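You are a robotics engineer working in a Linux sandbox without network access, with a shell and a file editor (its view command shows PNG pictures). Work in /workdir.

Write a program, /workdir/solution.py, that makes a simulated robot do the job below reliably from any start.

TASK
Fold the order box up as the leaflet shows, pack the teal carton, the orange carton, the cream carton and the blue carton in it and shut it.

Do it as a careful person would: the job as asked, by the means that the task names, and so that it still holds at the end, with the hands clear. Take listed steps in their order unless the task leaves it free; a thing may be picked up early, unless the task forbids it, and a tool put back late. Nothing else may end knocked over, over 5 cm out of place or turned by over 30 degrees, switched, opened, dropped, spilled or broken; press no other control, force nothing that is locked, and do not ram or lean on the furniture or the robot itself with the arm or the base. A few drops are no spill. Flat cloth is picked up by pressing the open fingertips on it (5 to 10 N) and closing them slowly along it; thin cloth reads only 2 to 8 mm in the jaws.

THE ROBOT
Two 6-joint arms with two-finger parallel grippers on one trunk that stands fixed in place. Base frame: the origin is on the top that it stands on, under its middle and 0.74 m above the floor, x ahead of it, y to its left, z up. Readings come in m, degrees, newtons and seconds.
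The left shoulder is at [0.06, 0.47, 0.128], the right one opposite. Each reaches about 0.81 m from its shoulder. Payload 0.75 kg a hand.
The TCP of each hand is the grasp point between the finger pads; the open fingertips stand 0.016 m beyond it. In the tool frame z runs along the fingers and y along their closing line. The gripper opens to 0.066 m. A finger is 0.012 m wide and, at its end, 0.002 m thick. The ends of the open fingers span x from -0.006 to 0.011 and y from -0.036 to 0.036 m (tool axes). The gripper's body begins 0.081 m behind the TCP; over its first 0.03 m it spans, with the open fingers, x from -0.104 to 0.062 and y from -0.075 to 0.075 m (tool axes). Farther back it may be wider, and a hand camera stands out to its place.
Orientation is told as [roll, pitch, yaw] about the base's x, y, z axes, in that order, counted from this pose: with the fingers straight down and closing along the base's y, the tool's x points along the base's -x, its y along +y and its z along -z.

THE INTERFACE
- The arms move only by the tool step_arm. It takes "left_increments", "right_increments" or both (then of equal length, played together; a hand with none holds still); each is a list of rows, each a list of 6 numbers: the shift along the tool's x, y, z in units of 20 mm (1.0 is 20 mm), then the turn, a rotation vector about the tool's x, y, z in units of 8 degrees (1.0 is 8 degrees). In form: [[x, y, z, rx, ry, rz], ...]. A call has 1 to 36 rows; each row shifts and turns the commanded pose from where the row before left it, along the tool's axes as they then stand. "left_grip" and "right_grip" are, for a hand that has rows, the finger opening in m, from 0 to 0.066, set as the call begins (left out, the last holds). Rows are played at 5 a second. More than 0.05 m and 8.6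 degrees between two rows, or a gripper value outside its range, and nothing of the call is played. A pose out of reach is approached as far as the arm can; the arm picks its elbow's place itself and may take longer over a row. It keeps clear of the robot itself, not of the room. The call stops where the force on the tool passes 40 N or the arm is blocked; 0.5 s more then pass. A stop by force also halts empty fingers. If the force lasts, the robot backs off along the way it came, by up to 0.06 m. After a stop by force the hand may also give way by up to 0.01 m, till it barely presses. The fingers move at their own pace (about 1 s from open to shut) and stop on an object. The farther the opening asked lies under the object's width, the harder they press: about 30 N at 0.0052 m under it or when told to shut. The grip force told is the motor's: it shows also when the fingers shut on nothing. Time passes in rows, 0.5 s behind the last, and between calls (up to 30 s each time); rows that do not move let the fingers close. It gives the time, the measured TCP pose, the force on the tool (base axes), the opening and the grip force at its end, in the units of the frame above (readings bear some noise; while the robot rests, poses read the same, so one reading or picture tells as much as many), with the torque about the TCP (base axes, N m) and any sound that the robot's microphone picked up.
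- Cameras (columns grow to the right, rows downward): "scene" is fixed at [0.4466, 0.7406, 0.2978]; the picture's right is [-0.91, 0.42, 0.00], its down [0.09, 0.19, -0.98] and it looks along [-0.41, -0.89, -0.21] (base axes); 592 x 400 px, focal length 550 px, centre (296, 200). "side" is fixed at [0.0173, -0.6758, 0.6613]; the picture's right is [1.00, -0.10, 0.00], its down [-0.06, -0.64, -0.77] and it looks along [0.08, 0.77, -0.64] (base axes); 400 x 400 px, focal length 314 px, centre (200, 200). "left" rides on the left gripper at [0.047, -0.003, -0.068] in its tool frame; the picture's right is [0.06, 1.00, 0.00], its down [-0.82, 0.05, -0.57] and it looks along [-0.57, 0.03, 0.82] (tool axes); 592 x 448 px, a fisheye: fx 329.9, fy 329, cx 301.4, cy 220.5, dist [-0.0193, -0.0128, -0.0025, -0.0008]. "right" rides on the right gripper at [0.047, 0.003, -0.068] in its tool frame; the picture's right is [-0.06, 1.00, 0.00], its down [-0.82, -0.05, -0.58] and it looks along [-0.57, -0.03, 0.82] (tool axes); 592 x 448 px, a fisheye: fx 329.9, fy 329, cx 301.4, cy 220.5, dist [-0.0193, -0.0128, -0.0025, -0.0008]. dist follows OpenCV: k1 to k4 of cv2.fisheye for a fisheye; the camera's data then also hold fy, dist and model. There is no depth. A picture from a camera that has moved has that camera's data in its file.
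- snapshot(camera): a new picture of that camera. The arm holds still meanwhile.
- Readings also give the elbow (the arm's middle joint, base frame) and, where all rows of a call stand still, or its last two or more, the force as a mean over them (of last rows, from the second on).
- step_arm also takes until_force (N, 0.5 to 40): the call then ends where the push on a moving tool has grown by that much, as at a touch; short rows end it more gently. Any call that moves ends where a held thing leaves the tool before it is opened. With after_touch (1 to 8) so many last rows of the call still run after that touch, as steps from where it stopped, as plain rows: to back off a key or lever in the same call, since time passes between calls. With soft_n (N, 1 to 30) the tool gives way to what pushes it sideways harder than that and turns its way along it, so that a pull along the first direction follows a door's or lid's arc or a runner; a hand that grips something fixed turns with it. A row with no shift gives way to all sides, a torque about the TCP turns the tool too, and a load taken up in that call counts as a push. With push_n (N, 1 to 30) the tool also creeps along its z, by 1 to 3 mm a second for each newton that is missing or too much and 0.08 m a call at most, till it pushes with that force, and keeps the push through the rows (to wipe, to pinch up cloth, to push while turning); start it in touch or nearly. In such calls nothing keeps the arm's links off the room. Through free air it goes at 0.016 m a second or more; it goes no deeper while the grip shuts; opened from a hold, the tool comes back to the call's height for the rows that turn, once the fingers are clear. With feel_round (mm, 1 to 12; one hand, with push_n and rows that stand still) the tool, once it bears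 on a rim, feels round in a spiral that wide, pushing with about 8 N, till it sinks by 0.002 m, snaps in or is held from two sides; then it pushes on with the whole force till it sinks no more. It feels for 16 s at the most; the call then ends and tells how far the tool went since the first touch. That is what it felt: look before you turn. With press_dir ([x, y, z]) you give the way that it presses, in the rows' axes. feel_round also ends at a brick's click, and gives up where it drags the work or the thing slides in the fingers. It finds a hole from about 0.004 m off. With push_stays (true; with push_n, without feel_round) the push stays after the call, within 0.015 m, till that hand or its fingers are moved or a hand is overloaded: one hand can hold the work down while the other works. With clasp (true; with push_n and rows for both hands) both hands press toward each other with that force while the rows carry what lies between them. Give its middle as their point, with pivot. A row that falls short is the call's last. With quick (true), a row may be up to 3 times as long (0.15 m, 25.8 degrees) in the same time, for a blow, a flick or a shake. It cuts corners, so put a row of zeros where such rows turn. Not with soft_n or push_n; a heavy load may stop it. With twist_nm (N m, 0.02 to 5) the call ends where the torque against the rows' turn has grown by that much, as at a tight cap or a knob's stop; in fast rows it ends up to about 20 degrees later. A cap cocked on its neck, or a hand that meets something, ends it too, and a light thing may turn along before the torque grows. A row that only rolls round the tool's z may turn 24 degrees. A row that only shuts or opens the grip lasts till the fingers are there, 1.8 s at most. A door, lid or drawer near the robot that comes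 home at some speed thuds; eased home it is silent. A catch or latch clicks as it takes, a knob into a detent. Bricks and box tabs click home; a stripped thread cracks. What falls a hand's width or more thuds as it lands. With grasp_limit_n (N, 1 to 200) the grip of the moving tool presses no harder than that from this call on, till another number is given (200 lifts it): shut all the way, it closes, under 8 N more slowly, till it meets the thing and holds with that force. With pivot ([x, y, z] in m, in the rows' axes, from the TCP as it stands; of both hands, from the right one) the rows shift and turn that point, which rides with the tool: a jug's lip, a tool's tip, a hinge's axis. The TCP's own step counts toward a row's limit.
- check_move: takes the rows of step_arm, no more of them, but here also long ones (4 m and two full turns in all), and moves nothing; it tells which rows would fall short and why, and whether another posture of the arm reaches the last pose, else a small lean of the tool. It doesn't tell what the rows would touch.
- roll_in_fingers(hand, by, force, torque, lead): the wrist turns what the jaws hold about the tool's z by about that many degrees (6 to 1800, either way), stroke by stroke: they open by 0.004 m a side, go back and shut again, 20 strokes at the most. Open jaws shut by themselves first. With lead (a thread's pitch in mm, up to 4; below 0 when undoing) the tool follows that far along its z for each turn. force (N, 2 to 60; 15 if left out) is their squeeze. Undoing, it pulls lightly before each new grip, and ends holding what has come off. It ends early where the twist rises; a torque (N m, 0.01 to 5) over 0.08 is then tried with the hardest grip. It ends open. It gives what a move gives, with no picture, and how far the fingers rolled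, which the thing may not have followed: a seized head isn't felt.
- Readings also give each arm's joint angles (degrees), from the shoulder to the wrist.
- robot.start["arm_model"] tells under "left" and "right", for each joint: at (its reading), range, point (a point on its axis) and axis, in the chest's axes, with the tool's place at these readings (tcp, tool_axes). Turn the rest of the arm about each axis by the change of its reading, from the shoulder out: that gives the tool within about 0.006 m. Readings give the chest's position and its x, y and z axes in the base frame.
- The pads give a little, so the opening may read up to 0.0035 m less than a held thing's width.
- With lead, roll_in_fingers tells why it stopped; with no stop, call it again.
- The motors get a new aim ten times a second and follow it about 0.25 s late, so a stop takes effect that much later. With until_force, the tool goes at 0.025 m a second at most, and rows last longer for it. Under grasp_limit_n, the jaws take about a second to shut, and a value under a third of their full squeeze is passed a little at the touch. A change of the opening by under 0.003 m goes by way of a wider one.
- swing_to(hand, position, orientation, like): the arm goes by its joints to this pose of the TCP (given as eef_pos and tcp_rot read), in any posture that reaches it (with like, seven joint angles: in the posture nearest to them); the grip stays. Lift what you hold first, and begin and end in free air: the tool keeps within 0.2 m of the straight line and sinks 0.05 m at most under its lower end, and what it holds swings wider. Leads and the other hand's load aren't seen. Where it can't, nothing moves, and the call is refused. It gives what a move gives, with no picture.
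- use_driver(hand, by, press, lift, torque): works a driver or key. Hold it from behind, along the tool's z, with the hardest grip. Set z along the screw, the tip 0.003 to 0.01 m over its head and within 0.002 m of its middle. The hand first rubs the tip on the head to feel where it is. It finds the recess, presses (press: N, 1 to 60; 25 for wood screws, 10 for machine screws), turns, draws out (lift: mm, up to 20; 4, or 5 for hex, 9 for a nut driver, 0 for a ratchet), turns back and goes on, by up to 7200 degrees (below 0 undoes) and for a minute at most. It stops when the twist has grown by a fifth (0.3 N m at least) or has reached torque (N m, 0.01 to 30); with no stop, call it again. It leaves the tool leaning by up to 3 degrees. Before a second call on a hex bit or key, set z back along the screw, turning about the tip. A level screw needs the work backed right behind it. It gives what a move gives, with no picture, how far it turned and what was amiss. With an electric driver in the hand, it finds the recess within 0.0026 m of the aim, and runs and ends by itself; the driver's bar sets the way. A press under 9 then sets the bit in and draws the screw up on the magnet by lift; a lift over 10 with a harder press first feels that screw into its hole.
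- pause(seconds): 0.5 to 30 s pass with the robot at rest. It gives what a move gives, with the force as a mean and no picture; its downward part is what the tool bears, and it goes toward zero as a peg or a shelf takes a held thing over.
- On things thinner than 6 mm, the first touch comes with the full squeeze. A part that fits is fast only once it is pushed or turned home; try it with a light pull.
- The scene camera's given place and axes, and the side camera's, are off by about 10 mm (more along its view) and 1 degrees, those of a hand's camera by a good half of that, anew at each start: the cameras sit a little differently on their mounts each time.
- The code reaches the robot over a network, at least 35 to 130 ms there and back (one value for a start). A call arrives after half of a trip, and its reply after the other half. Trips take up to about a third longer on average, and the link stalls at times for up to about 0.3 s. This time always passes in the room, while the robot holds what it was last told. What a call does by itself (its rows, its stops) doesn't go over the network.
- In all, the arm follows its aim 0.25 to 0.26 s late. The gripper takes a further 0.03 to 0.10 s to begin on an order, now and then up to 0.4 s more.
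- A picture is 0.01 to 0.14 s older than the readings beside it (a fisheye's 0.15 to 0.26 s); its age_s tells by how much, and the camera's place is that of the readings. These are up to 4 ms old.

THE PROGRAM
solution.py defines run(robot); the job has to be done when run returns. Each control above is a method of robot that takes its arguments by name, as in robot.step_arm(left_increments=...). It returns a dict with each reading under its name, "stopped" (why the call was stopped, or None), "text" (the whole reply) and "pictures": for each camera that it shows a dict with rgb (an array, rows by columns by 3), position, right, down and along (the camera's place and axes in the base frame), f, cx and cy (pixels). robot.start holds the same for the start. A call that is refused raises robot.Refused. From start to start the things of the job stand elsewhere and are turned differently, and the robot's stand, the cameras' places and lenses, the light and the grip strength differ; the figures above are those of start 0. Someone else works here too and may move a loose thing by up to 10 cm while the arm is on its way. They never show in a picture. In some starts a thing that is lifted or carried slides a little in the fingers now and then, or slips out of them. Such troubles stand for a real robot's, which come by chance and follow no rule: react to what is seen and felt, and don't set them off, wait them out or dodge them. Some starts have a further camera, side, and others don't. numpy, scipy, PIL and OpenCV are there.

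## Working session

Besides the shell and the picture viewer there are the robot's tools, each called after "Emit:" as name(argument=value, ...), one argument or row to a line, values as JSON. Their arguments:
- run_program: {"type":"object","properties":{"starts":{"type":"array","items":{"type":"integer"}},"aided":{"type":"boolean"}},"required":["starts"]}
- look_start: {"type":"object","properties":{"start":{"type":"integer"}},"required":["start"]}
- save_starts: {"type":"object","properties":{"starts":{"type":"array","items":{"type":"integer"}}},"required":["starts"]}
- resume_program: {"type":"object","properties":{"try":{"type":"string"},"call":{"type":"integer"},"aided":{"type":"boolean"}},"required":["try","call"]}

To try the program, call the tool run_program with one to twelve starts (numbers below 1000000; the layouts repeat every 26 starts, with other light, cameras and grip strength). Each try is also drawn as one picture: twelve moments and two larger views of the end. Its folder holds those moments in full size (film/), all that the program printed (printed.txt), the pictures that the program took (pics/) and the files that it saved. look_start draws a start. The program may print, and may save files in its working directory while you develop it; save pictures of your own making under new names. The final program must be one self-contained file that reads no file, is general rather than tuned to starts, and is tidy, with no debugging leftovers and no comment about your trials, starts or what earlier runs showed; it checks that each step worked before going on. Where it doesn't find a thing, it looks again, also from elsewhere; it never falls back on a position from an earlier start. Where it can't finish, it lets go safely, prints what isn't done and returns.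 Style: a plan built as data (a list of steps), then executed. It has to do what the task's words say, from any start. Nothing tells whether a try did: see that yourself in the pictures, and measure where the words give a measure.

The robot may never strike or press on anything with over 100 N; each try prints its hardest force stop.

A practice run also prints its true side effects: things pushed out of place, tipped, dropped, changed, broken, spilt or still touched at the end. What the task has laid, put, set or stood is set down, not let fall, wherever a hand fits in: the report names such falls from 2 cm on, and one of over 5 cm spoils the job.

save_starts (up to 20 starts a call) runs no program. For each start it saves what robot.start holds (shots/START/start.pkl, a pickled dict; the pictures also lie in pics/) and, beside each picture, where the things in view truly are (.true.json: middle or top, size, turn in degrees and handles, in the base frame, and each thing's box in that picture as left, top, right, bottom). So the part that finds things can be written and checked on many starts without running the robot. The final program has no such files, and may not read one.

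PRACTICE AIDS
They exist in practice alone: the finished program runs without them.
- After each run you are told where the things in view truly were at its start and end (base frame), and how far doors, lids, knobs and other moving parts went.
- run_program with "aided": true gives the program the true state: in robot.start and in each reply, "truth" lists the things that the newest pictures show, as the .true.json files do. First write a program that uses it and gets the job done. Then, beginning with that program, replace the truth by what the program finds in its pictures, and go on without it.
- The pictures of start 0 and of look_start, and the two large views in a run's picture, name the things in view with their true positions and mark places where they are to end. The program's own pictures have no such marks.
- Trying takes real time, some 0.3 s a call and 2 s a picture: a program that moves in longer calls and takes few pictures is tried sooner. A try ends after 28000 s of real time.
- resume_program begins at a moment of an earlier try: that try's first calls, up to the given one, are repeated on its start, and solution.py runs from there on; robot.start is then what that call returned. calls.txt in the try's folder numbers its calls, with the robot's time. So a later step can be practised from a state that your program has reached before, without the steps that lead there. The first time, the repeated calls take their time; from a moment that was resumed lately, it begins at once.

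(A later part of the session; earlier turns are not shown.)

```bash
cd /workdir && cat solution.py && wc -l dev/p*_*.py dev/devlib.py && ls runs | tail -5
```

```text
import sys; sys.path.insert(0,'/workdir/dev')
import devlib; from devlib import *
def script(j,first=0,last=99):
    j.room=room_for('B',dict(centre=[.116,-.192],yaw=-96),.49);plan=make_plan();charts=cached_charts(j,24,plan)
    j.go(plan[first:last],charts[first:last])
def run(robot):
    j=resume(robot,'041_start24',167)
    script(j,7)
if __name__=='__main__':
    from fake import Dry
    j=Dry(24);j.box=on_table(.307,.19,162)
    for s in make_plan()[:7]: j.angles.update(s.result)
    script(j,7)
  109 dev/p1_base.py
  237 dev/p2_arm.py
   72 dev/p3_box.py
  183 dev/p4_vision.py
  225 dev/p5_room.py
  209 dev/p6_ways.py
  352 dev/p7_job.py
   33 dev/p8_plan.py
   17 dev/probe_fit.py
   21 dev/probe_fit2.py
   96 dev/devlib.py
 1554 total
037_start24
038_start24
039_start24
040_start24
041_start24
```

Emit:
resume_program(
  try="041_start24",
  call=167,
  aided=true,
)

```text
start 24: the program crashed; ended at 376 s after 18 calls; force stops 0; side effects: none; picture: runs/042_start24/film.png
truly, at the start (base frame, m): order box middle [0.165, 0.116, 0.002], turned -100.0 degrees; teal carton middle [0.073, -0.147, 0.014], turned -93.0 degrees; order box inside top [0.167, 0.116, 0.003], turned -100.0 degrees; orange carton middle [0.064, -0.226, 0.013], turned -99.0 degrees; cream carton middle [0.165, -0.157, 0.013], turned -99.0 degrees; blue carton middle [0.156, -0.237, 0.014], turned -93.0 degrees; order box left back ear middle [0.28, 0.218, 0.002], turned to 0.0 degrees (shut 90.0, open 0.0); order box left lid wing middle [0.37, 0.191, 0.002], turned to 0.0 degrees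 (shut 90.0, open 0.0); order box left side middle [0.186, 0.235, 0.002], turned to 0.0 degrees (shut 90.0, open 0.0); order box left front ear middle [0.09, 0.252, 0.002], turned to -0.0 degrees (shut 90.0, open 0.0); order box lid middle [0.348, 0.084, 0.002], turned to 0.0 degrees (shut 90.0, open 0.0); order box back wall middle [0.259, 0.099, 0.002], turned to -0.0 degrees (shut 90.0, open 0.0)
truly, at the end (base frame, m): order box middle [0.311, 0.19, 0.002], turned 161.0 degrees; teal carton middle [0.073, -0.147, 0.014], turned -93.0 degrees; order box inside top [0.311, 0.188, 0.003], turned 161.0 degrees; orange carton middle [0.064, -0.226, 0.013], turned -99.0 degrees; cream carton middle [0.165, -0.157, 0.013], turned -99.0 degrees; blue carton middle [0.156, -0.237, 0.014], turned -93.0 degrees; order box inner wall middle [0.338, 0.269, 0.061], turned to 37.3 degrees (shut 90.0, open 0.0); order box wall top middle [0.344, 0.287, 0.042], turned to 51.3 degrees (shut 90.0, open 0.0); order box back wall middle [0.281, 0.099, 0.002], turned to -0.0 degrees (shut 90.0, open 0.0); order box front wall middle [0.339, 0.273, 0.02], turned to 49.7 degrees (shut 90.0, open 0.0); order box left back ear middle [0.355, 0.101, 0.026], turned to 84.8 degrees (shut 90.0, open 0.0); order box right back ear middle [0.223, 0.145, 0.025], turned to 84.8 degrees (shut 90.0, open 0.0); order box left front ear middle [0.397, 0.234, 0.026], turned to 87.2 degrees (shut 90.0, open 0.0); order box right front ear middle [0.27, 0.277, 0.026], turned to 88.6 degrees (shut 90.0, open 0.0); order box lid middle [0.252, 0.013, 0.002], turned to 0.0 degrees (shut 90.0, open 0.0); order box left side middle [0.403, 0.159, 0.026], turned to 89.7 degrees (shut 90.0, open 0.0)
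truly, parts that move: order box left back ear turns from 90 (shut) to 0 (open) degrees: 0 at the start, -72.5 to 151 on the way, 84.8 at the end; order box left lid wing turns from 90 (shut) to 0 (open) degrees: 0 at the start, 0 to 0.3 on the way, 0.3 at the end; order box left side turns from 90 (shut) to 0 (open) degrees: 0 at the start, 0 to 158.9 on the way, 89.7 at the end; order box left front ear turns from 90 (shut) to 0 (open) degrees: -0 at the start, -72.6 to 154.9 on the way, 87.2 at the end; order box lid turns from 90 (shut) to 0 (open) degrees: 0 at the start, -0.2 to 2.4 on the way, 0 at the end; order box back wall turns from 90 (shut) to 0 (open) degrees: -0 at the start, -2.8 to 1.3 on the way, -0 at the end; order box right back ear turns from 90 (shut) to 0 (open) degrees: 0 at the start, -58.1 to 152.3 on the way, 84.8 at the end; order box right lid wing turns from 90 (shut) to 0 (open) degrees: 0 at the start, 0 to 0.3 on the way, 0.3 at the end
86 fw=59 wt=16 iw=34 rbe=85 rs=90? rfe=88
176 roll (88, 22, 42, 0.014, 15, 0.036, 2) l at[  0 -78  60] e[-0.1 -1.5  1. ] F[ 7 -4  4] w36.4 g0.2 box [0.311, 0.19, 0.002] 162.0 t0 lbe=85 ls=87 lfe=90 fw=89 wt=20 iw=37 rbe=85 rs=90? rfe=90
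177 roll (90, 50, 42, 0.014, 10, 0.032, 8) l at[  0 -70  53] e[-0.2 -2.6  1. ] F[ 7 -4 10] w32.5 g0.3 box [0.311, 0.19, 0.002] 162.0 t0 lbe=85 ls=87 lfe=90 fw=90 wt=39 iw=51 rbe=85 rs=90? rfe=90
178 roll (90, 90, 42, 0.016, 6, 0.028, 12) l at[  5 -62  33] e[ 4.8  3.5 -5.3] F[-3  2  8] w28.1 g1.9 box [0.311, 0.19, 0.002] 162.0 t0 lbe=85 ls=87? lfe=89 fw=86 wt=83 iw=53 rbe=85 rs=90 rfe=89
179 roll (90, 88, 60, 0.022, 3, 0.023, 10) l at[  4 -62  27] e[ 3.9  0.7 -4.6] F[ 6 -2  4] w26.3 g2.2 box [0.311, 0.19, 0.002] 162.0 t0 lbe=85 ls=87? lfe=90 fw=88 wt=89 iw=59 rbe=85 rs=90 rfe=90
180 roll (90, 80, 85, 0.028, 0, 0.017, 6) l at[  3 -63  25] e[3.3 1.  0.9] F[10 -4 12] w18.2 g7.7 box [0.311, 0.19, 0.002] 162.0 t0 lbe=85 ls=87? lfe=90 fw=89 wt=94 iw=66 rbe=85 rs=90 rfe=90
181 roll (90, 90, 90, 0.032, 0, 0.01, 4) l at[  3 -63  25] e[3.2 4.6 7.4] F[ 6  3 28] w17.2 g33.0 box [0.311, 0.19, 0.002] 161.0 t0 lbe=85 ls=87? lfe=90 fw=89 wt=91 iw=70 rbe=85 rs=90 rfe=90
182 home l at[  3 -64  25] e[3.3 4.2 7.2] F[ 7  3 27] w16.9 g32.9 | r at[  2 101   5] e[ 2.4 -0.3 -0.7] F[-1 -5 18] w0.0 g23.4 box [0.311, 0.19, 0.002] 161.0 t0 lbe=85 ls=87? lfe=90 fw=89 wt=91 iw=71 rbe=85 rs=90 rfe=90
## 185 FAILED roll the inner wall into its slots the inner wall has not caught box [0.311, 0.19, 0.002] 161.0 t0 lbe=85 ls=90 lfe=87 fw=50 wt=51 iw=37 rbe=85 rs=90? rfe=89
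STATE 185
Traceback (most recent call last):
  File "solution.py", line 8, in run
    script(j,7)
    ~~~~~~^^^^^
  File "solution.py", line 5, in script
    j.go(plan[first:last],charts[first:last])
    ~~~~^^^^^^^^^^^^^^^^^^^^^^^^^^^^^^^^^^^^^
  File "/workdir/dev/devlib.py", line 65, in go
    s.bring(chart);s.step=step.words;getattr(s,step.action)(*s.choose(chart.task),**step.settings);s.after(step);s.say(step.words);s.save()
                                     ~~~~~~~~~~~~~~~~~~~~~~^^^^^^^^^^^^^^^^^^^^^^^^^^^^^^^^^^^^^^^
  File "/workdir/dev/p7_job.py", line 302, in roll_front
    raise Trouble("the inner wall has not caught")
devlib.Trouble: the inner wall has not caught
```

```bash
cd /workdir && cat dev/p1_base.py dev/p2_arm.py dev/p3_box.py
```

```text
import collections
import copy
import itertools

import numpy as np
import cv2
from scipy.ndimage import gaussian_filter, map_coordinates
from scipy.optimize import least_squares
from scipy.spatial import cKDTree
from scipy.spatial.transform import Rotation

HANDS = ("left", "right")
DOWN = np.diag([-1.0, 1.0, -1.0])
UP = np.array([0.0, 0.0, 1.0])
TIP = np.array([0.0038, 0.0, 0.016])  # middle of the fingertips, in the tool frame
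OPEN = 0.066


class Trouble(Exception):
    """A step that cannot be finished."""


# ---------------------------------------------------------------- geometry

def turn(axis, angle):
    """Rotation matrix about a unit axis; the angle is in radians."""
    x, y, z = axis
    c, s = np.cos(angle), np.sin(angle)
    d = 1 - c
    return np.array([[c + x * x * d, x * y * d - z * s, x * z * d + y * s],
                     [x * y * d + z * s, c + y * y * d, y * z * d - x * s],
                     [x * z * d - y * s, y * z * d + x * s, c + z * z * d]])


def rot_x(degrees):
    return turn((1, 0, 0), np.radians(degrees))


def rot_y(degrees):
    return turn((0, 1, 0), np.radians(degrees))


def rot_z(degrees):
    return turn((0, 0, 1), np.radians(degrees))


def exp_rot(vector):
    angle = np.sqrt(vector @ vector)
    return turn(vector / angle, angle) if angle > 1e-12 else np.eye(3)


def log_rot(matrix):
    skew = np.array([matrix[2, 1] - matrix[1, 2], matrix[0, 2] - matrix[2, 0], matrix[1, 0] - matrix[0, 1]]) / 2
    sine, cosine = np.sqrt(skew @ skew), (np.trace(matrix) - 1) / 2
    if cosine < -0.9:
        return Rotation.from_matrix(matrix).as_rotvec()
    return skew * (np.arctan2(sine, cosine) / sine if sine > 1e-12 else 1.0)


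def nearest_rotation(matrix):
    u, _, v = np.linalg.svd(matrix)
    return u @ v


def wrap(degrees, period=360.0):
    return (degrees + period / 2) % period - period / 2


def hand_rot(heading, lean=0.0, spin=0.0):
    """Tool axes: the fingers lean from straight down toward the heading, then spin about themselves."""
    return rot_z(heading) @ rot_y(-lean) @ DOWN @ rot_z(spin)


class Pose:
    """A place p with axes R; as the aim of a hand, also the force that the hand is to exert there."""

    def __init__(self, p, R=np.eye(3), push=(0, 0, 0)):
        self.p, self.R, self.push = np.asarray(p, float), R, np.asarray(push, float)

    def __matmul__(self, other):
        if isinstance(other, Pose):
            return Pose(self.p + self.R @ other.p, self.R @ other.R, self.R @ other.push)
        return np.asarray(other, float) @ self.R.T + self.p

    def inv(self):
        return Pose(-self.R.T @ self.p, self.R.T)

    def shifted(self, by):
        return Pose(self.p + by, self.R, self.push)

    def pressing(self, newtons):
        return Pose(self.p, self.R, -newtons * UP)

    def toward(self, other, part):
        return Pose(self.p + (other.p - self.p) * part, self.R @ exp_rot(log_rot(self.R.T @ other.R) * part),
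                    self.push + (other.push - self.push) * part)

    def gap(self, other):
        """Distance in m and angle in degrees."""
        return np.linalg.norm(other.p - self.p), np.degrees(np.linalg.norm(log_rot(self.R.T @ other.R)))

    @property
    def yaw(self):
        return np.degrees(np.arctan2(self.R[1, 0], self.R[0, 0]))


def on_table(x, y, yaw):
    return Pose([x, y, 0.0], rot_z(yaw))


# ---------------------------------------------------------------- arms

JOINTS = [0, 1, 3, 4, 5, 6]  # the third reading is no joint
UPPER_ARM, FOREARM, HAND_LENGTH, CRANK = 0.3059, 0.3, 0.2, np.radians(11.24)


class Arm:
    """One arm: its chain of joints, where it truly is for given readings, and how it trails its command."""

    def __init__(self, name, start):
        model, chest = start["arm_model"][name], np.array(start["chest position"])
        self.name = name
        self.at = np.radians(np.array(model["at"])[JOINTS])
        self.points = np.array(model["point"])[JOINTS] + chest
        self.axes = np.array(model["axis"])[JOINTS]
        self.axes /= np.linalg.norm(self.axes, axis=1)[:, None]
        self.limits = np.radians(np.array(model["range"])[JOINTS]) + np.radians([2.5, -2.5])
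        self.rest = Pose(np.array(model["tcp"]) + chest, nearest_rotation(np.array(model["tool_axes"]).T))
        self.shoulder = self.chain(np.zeros(6))[2][1]
        side = 1 if name == "left" else -1
        self.nominal_mount = Pose([0.047, -0.003 * side, -0.068], rot_z(90 - 3.4 * side) @ rot_x(-35.1))
        self.errors = np.zeros(len(ERROR_SPREAD))
        self.trailing = []
        self.friction, self.bias = FRICTION.copy(), np.zeros(6)
        self.way = np.zeros(6)
        self.read(start)
        self.resync()

    def chain(self, q):
        """Tool pose, joint axes and joint points for joint angles q."""
        R, t, axes, points = np.eye(3), np.zeros(3), np.empty((6, 3)), np.empty((6, 3))
        for i in range(6):
            axes[i], points[i] = R @ self.axes[i], R @ self.points[i] + t
            R = R @ turn(self.axes[i], q[i] - self.at[i])
            t = points[i] - R @ self.points[i]
        return Pose(t, R) @ self.rest, axes, points

    def weight_torque(self, q):
        """Rough torque of the arm's own weight about each joint."""
        tool, axes, points = self.chain(q)
        masses = [(1.0, (points[1] + points[2]) / 2, 1), (0.8, (points[2] + points[4]) / 2, 3),
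                  (0.9, (points[4] + tool.p) / 2 - 0.01 * tool.R[:, 0], 5)]
        torque = np.zeros(6)
        for mass, centre, last in masses:
            lever = centre - points[:last + 1]
            torque[:last + 1] += 9.8 * mass * (lever[:, 0] * axes[:last + 1, 1] - lever[:, 1] * axes[:last + 1, 0])
        return torque

    def deviation(self, torque, way, errors):
        """How far the true joint angles lie from their readings: offset, flex and play."""
        loaded = np.tanh(torque / PLAY_TORQUE)
        return errors[:6] + errors[12:18] * torque + errors[18:24] * (loaded - way * (1 - loaded ** 2))

    def mount(self, errors=None):
        errors = self.errors if errors is None else errors
        return Pose(self.nominal_mount.p + errors[6:9], exp_rot(errors[9:12]) @ self.nominal_mount.R)

    def true_tool(self, q, way):
        return self.chain(q + self.deviation(self.weight_torque(q), way, self.errors))[0]

    def solve(self, tool, q):
        """Joint angles near q that put the chain's tool at a pose, and what is left over."""
        q = q.copy()
        for _ in range(40):
            now, axes, points = self.chain(q)
            miss = np.r_[tool.p - now.p, 0.2 * log_rot(tool.R @ now.R.T)]
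            if np.abs(miss).max() < 2e-6:
                break
            jac = np.vstack([np.cross(axes, now.p - points).T, 0.2 * axes.T])
            step = np.linalg.solve(jac.T @ jac + 1e-6 * np.eye(6), jac.T @ miss)
            q += step * min(1.0, 0.3 / np.abs(step).max())
        return q, np.linalg.norm(miss)

    def joints_for(self, tip, q, way):
        """Readings at which the fingertips truly stand at a pose."""
        off = self.deviation(self.weight_torque(q), way, self.errors)
        true, miss = self.solve(tip @ Pose(-TIP), q + off)
        q = true - self.deviation(self.weight_torque(true), way, self.errors)
        if miss > 1e-3 or np.any(q < self.limits[:, 0]) or np.any(q > self.limits[:, 1]):
            raise Trouble(f"the {self.name} arm does not reach {np.round(tip.p, 3)} (joints {np.degrees(q).round()})")
        return q

    def postures(self, P, R):
        """Rough joint angles along runs of fingertip places and axes, for the better wrist flip, and their margin in degrees."""
        sign, wrist = self.axes[0, 2], P + R @ (-TIP - [0, 0, HAND_LENGTH]) - self.shoulder
        bend = np.arccos(np.clip(((wrist ** 2).sum(axis=-1) - UPPER_ARM ** 2 - FOREARM ** 2) / (2 * UPPER_ARM * FOREARM), -1, 1))
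        lift = (np.arctan2(np.hypot(wrist[..., 0], wrist[..., 1]), wrist[..., 2])
                - np.arctan2(FOREARM * np.sin(bend), UPPER_ARM + FOREARM * np.cos(bend)))
        heading = np.arctan2(wrist[..., 1], wrist[..., 0])
        c, s, C, S = (f(angle)[..., None] for angle in (heading, lift + bend) for f in (np.cos, np.sin))
        outward, y = c * R[..., 0, :] + s * R[..., 1, :], c * R[..., 1, :] - s * R[..., 0, :]
        x, z = C * outward - S * R[..., 2, :], S * outward + C * R[..., 2, :]
        q = np.stack([sign * heading, lift - CRANK, bend + CRANK, sign * np.arctan2(y[..., 2], x[..., 2]),
                      np.arccos(np.clip(z[..., 2], -1, 1)), sign * np.arctan2(z[..., 1], -z[..., 0])], axis=-1)
        q = wrap(np.array([q, q * [1, 1, 1, 1, -1, 1] + np.pi * np.array([0, 0, 0, 1, 0, 1])]), 2 * np.pi)
        q[..., 1:, :] = q[..., :1, :] + np.cumsum(wrap(np.diff(q, axis=-2), 2 * np.pi), axis=-2)
        margin = np.minimum(q - self.limits[:, 0], self.limits[:, 1] - q).min(axis=-1)
        margin = np.degrees(np.minimum(margin, np.minimum(np.abs(q[..., 4]) - 0.22, bend / 2 - 0.1)).min(axis=-1))
        flipped = np.diff(np.minimum(margin, 25) - np.abs(q[..., 3]).max(axis=-1), axis=0)[0] > 0
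        return np.where(flipped[..., None, None], q[1], q[0]), np.where(flipped, margin[1], margin[0])

    def joints_along(self, *tips):
        return self.postures(np.array([tip.p for tip in tips]), np.array([tip.R for tip in tips]))[0]

    def read(self, reply):
        name = self.name
        self.reading = Pose(reply[name + "_eef_pos"],
                            Rotation.from_euler("xyz", reply[name + "_tcp_rot"], degrees=True).as_matrix() @ DOWN)
        self.angles = reply[name + "_joint angles"]
        q = np.radians(np.array(self.angles)[JOINTS])
        self.q = (q + self.solve(self.reading, q)[0]) / 2
        self.force = np.array(reply[name + "_wrist_force"])
        self.width = reply[name + "_grip_width"]
        self.squeeze = reply[name + "_grasp_force"]

    def resync(self):
        """Takes the measured pose as the commanded one."""
        self.command, self.q_command, self.q_goal = self.reading, self.q.copy(), self.q.copy()
        self.goal = self.tip

    @property
    def tip(self):
        return self.true_tool(self.q, self.way) @ Pose(TIP)

    @property
    def camera(self):
        return self.true_tool(self.q, self.way) @ self.mount()

    def effort(self, tip, q):
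        """How far the soft joints have to be led on for the fingertips to exert their push."""
        _, axes, points = self.chain(q)
        return np.cross(axes, tip.p - points) @ tip.push / STIFFNESS

    def commands_for(self, tips):
        """Joint commands that lead the fingertips through poses, ahead by the friction and the sag."""
        q, way, anchor, plan = self.q_goal, self.way, self.q_goal + self.effort(self.goal, self.q_goal), []
        for tip in tips:
            q = self.joints_for(tip, q, way)
            led = q + self.effort(tip, q)
            moved = np.abs(led - anchor) > np.radians(0.12)
            way, anchor = np.where(moved, np.sign(led - anchor), way), np.where(moved, led, anchor)
            plan.append((tip, q, way, led + self.friction * way - SAG * self.weight_torque(q) + self.bias))
        return plan

    def learn_trailing(self):
        """Refits friction and bias from how far the arm came to rest behind its command in free air."""
        self.trailing.append((self.way.copy(), self.q_command - self.q + SAG * self.weight_torque(self.q)))
        way, behind = (np.array(column) for column in zip(*self.trailing))
        for i in range(6):
            rows = np.vstack([np.c_[way[:, i], np.ones(len(way))], np.diag([2.0, 1.0])])
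            self.friction[i], self.bias[i] = np.linalg.lstsq(rows, np.r_[behind[:, i], 2 * FRICTION[i], 0], rcond=None)[0]


FRICTION = np.radians([0.33, 0.48, 0.5, 0.15, 0.15, 0.3])
SAG = np.radians([0.0, 0.08, 0.11, 0.3, 0.0, 0.0])  # per N m
STIFFNESS = np.array([95.0, 250.0, 240.0, 70.0, 80.0, 40.0])  # N m per radian
PLAY_TORQUE = np.array([0.3, 0.3, 0.3, 0.08, 0.1, 0.03])
ERROR_SPREAD = np.r_[np.radians([1.0, 1.0, 1.0, 2.0, 2.0, 2.0]), [0.005] * 3, np.radians([0.7] * 3),
                     np.radians([0.01, 0.08, 0.15, 0.6, 0.5, 0.1]), np.radians([0.2, 0.05, 0.05, 0.3, 0.3, 0.3])]


class Rig:
    """Both arms, moved through true fingertip poses."""

    def __init__(self, robot):
        self.robot = robot
        self.arms = {name: Arm(name, robot.start) for name in HANDS}

    def take(self, reply):
        for arm in self.arms.values():
            arm.read(reply)
        return reply

    def move(self, paths, grip=None, pace=0.02, swing=6.0, wait=0, **options):
        """Leads each arm in paths through its list of poses, in step."""
        tips = {arm: [] for arm in paths}
        last = {arm: arm.goal for arm in paths}
        for i in range(max(len(path) for path in paths.values())):
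            aims = {arm: path[min(i, len(path) - 1)] for arm, path in paths.items()}
            gaps = np.array([[*last[arm].gap(aims[arm]), np.linalg.norm(aims[arm].push - last[arm].push),
                              np.ptp(arm.joints_along(last[arm], aims[arm]), axis=0).max()] for arm in paths])
            count = max(1, int(np.ceil((gaps / [pace, swing, 6.5, 0.18]).max() - 1e-6)))
            for arm in paths:
                tips[arm] += [last[arm].toward(aims[arm], k / count) for k in range(1, count + 1)]
            last = aims
        plans = {arm: arm.commands_for(tips[arm] + [last[arm]] * wait) for arm in paths}
        for first in range(0, len(next(iter(plans.values()))), 36):
            self.play({arm: plan[first:first + 36] for arm, plan in plans.items()}, grip or {}, options)

    def play(self, plans, grip, options):
        call = dict(options)
        for arm, plan in plans.items():
            rows = []
            for arm.goal, arm.q_goal, arm.way, arm.q_command in plan:
                aim = arm.chain(arm.q_command)[0]
                step = arm.command.inv() @ aim
                rows.append([float(x) for x in np.r_[step.p / 0.02, np.degrees(log_rot(step.R)) / 8]])
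                arm.command = aim
            call[arm.name + "_increments"] = rows
            if arm in grip:
                call[arm.name + "_grip"] = float(grip[arm])
        reply = self.take(self.robot.step_arm(**call))
        if reply["stopped"] or "out of reach" in reply["text"]:
            for arm in self.arms.values() if reply["stopped"] else plans:
                arm.resync()
            raise Trouble(f"a move was cut short: {reply['stopped'] or 'out of reach'}")
        for arm in plans:
            if np.abs(arm.q - arm.q_goal).max() > 0.2:
                arm.q_goal = arm.joints_for(arm.goal, arm.q, arm.way)

    def sync(self, arm):
        """Makes the commanded pose a known one. The arm has to be in free air."""
        aim = arm.chain(arm.q - SAG * arm.weight_torque(arm.q))[0]
        angles = Rotation.from_matrix(aim.R @ DOWN).as_euler("xyz", degrees=True)
        self.take(self.robot.swing_to(hand=arm.name, position=aim.p.tolist(), orientation=angles.tolist(), like=list(arm.angles)))
        arm.resync()
        arm.command = aim

    def swing(self, arm, tip, q):
        """Goes through free air by the joints to a fingertip pose, in the posture nearest to q."""
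        q = arm.joints_for(tip, q, arm.way)
        way = np.where(np.abs(q - arm.q) > 0.02, np.sign(q - arm.q), arm.way)
        command = q + arm.friction * way - SAG * arm.weight_torque(q) + arm.bias
        aim = arm.chain(command)[0]
        angles = Rotation.from_matrix(aim.R @ DOWN).as_euler("xyz", degrees=True)
        reply = self.take(self.robot.swing_to(hand=arm.name, position=aim.p.tolist(), orientation=angles.tolist(),
                                              like=np.insert(np.degrees(command), 2, 0).tolist()))
        if reply["stopped"] or np.abs(arm.q - q).max() > 0.2:
            for each in self.arms.values():
                each.resync()
            raise Trouble(f"the {arm.name} arm did not arrive")
        arm.goal, arm.q_goal, arm.way, arm.command, arm.q_command = tip, q, way, aim, command

    def picture(self, camera):
        return self.robot.snapshot(camera=camera)["pictures"][camera]


# ---------------------------------------------------------------- the box
# Box frame: the origin lies under the middle of the floor, u (x) runs to the box's right, v (y) toward its lid.

CARD = 0.003
HALF_WIDTH, HALF_DEPTH, WALL = 0.0965, 0.0715, 0.048


def mirrored(half):
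    return half + [(-u, v) for u, v in half[::-1]]


def make_panels():
    """name: (parent, point on the crease, axis that folds it up, outline counter-clockwise), lying flat, in m."""
    panels = {
        "floor": (None, (0, 0), (1, 0), mirrored([(96.5, -71.5), (96.5, 71.5)])),
        "front": ("floor", (0, -71.5), (-1, 0), mirrored([(97, -119.6), (97, -71.5)])),
        "top": ("front", (0, -119.6), (-1, 0), mirrored([(94.3, -126.6), (94.3, -119.6)])),
        "inner": ("top", (0, -126.6), (-1, 0), mirrored(
            [(37, -172.6), (38, -175.8), (69, -175.8), (70, -172.6), (90.8, -172.6), (94, -126.6)])),
        "back": ("floor", (0, 71.5), (1, 0), mirrored([(96.5, 71.5), (96.5, 119.6)])),
        "lid": ("back", (0, 119.6), (1, 0), mirrored([(92.2, 119.6), (92.2, 252.7)])),
        "flap": ("lid", (0, 252.7), (1, 0), mirrored([(86.8, 252.7), (75.5, 292.3)])),
    }
    right = {
        "side": ("floor", (96.5, 0), (0, -1), [(96.5, -68.3), (144.5, -68.3), (144.5, 68.3), (96.5, 68.3)]),
        "front ear": ("side", (0, -68.3), (-1, 0),
                      [(99.8, -128.4), (132.5, -128.4), (142.6, -108.3), (142.6, -68.3), (99.8, -68.3)]),
        "back ear": ("side", (0, 68.3), (1, 0),
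                     [(99.6, 68.3), (142.6, 68.3), (142.6, 104), (132.4, 123.8), (99.6, 123.8)]),
        "wing": ("lid", (92.2, 0), (0, -1),
                 [(92.2, 126), (100, 127.5), (108, 133), (120, 146), (132, 169.5), (132, 230), (92.2, 245.8)]),
    }
    for name, (parent, point, axis, outline) in right.items():
        for side, sign in (("right ", 1), ("left ", -1)):
            panels[side + name] = (side + parent if parent == "side" else parent, (point[0] * sign, point[1]),
                                   (axis[0], axis[1] * sign), [(u * sign, v) for u, v in outline[::sign]])
    return {name: (parent, np.r_[np.array(point) / 1000, CARD / 2], np.r_[axis, 0.0], np.array(outline) / 1000)
            for name, (parent, point, axis, outline) in panels.items()}


PANELS = make_panels()
SLOTS = [np.array([(a, -67), (a, -62.7), (b, -62.7), (b, -67)]) / 1000 for a, b in ((35.8, 71.5), (-71.5, -35.8))]


def panel_poses(angles):
    """Where each panel's flat outline goes when the creases stand at these angles (degrees; 0 if left out)."""
    poses = {}
    for name, (parent, point, axis, _) in PANELS.items():
        R = turn(axis, np.radians(angles.get(name, 0.0)))
        poses[name] = (poses[parent] if parent else Pose([0, 0, 0])) @ Pose(point - R @ point, R)
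    return poses


def cut_edges():
    """Points along the cut edges: panel number, place on the flat sheet, outward normal."""
    rows = []
    for number, (name, (parent, point, axis, outline)) in enumerate(PANELS.items()):
        creases = [(point, axis)] * bool(parent) + [(p, a) for up, p, a, _ in PANELS.values() if up == name]
        for ring in [outline] + (SLOTS if name == "floor" else []):
            for a, b in zip(ring, np.roll(ring, -1, axis=0)):
                length = np.linalg.norm(b - a)
                along = (b - a) / length
                if any(abs((a - p[:2]) @ [x[1], -x[0]]) + abs((b - p[:2]) @ [x[1], -x[0]]) < 1e-4 for p, x in creases):
                    continue
                rows += [(number, *(a + along * t), along[1], -along[0]) for t in np.arange(0.003, length - 0.002, 0.003)]
    rows = np.array(rows)
    return rows[:, 0].astype(int), rows[:, 1:3], rows[:, 3:5]


EDGE_PANEL, EDGE_PLACE, EDGE_NORMAL = cut_edges()
```

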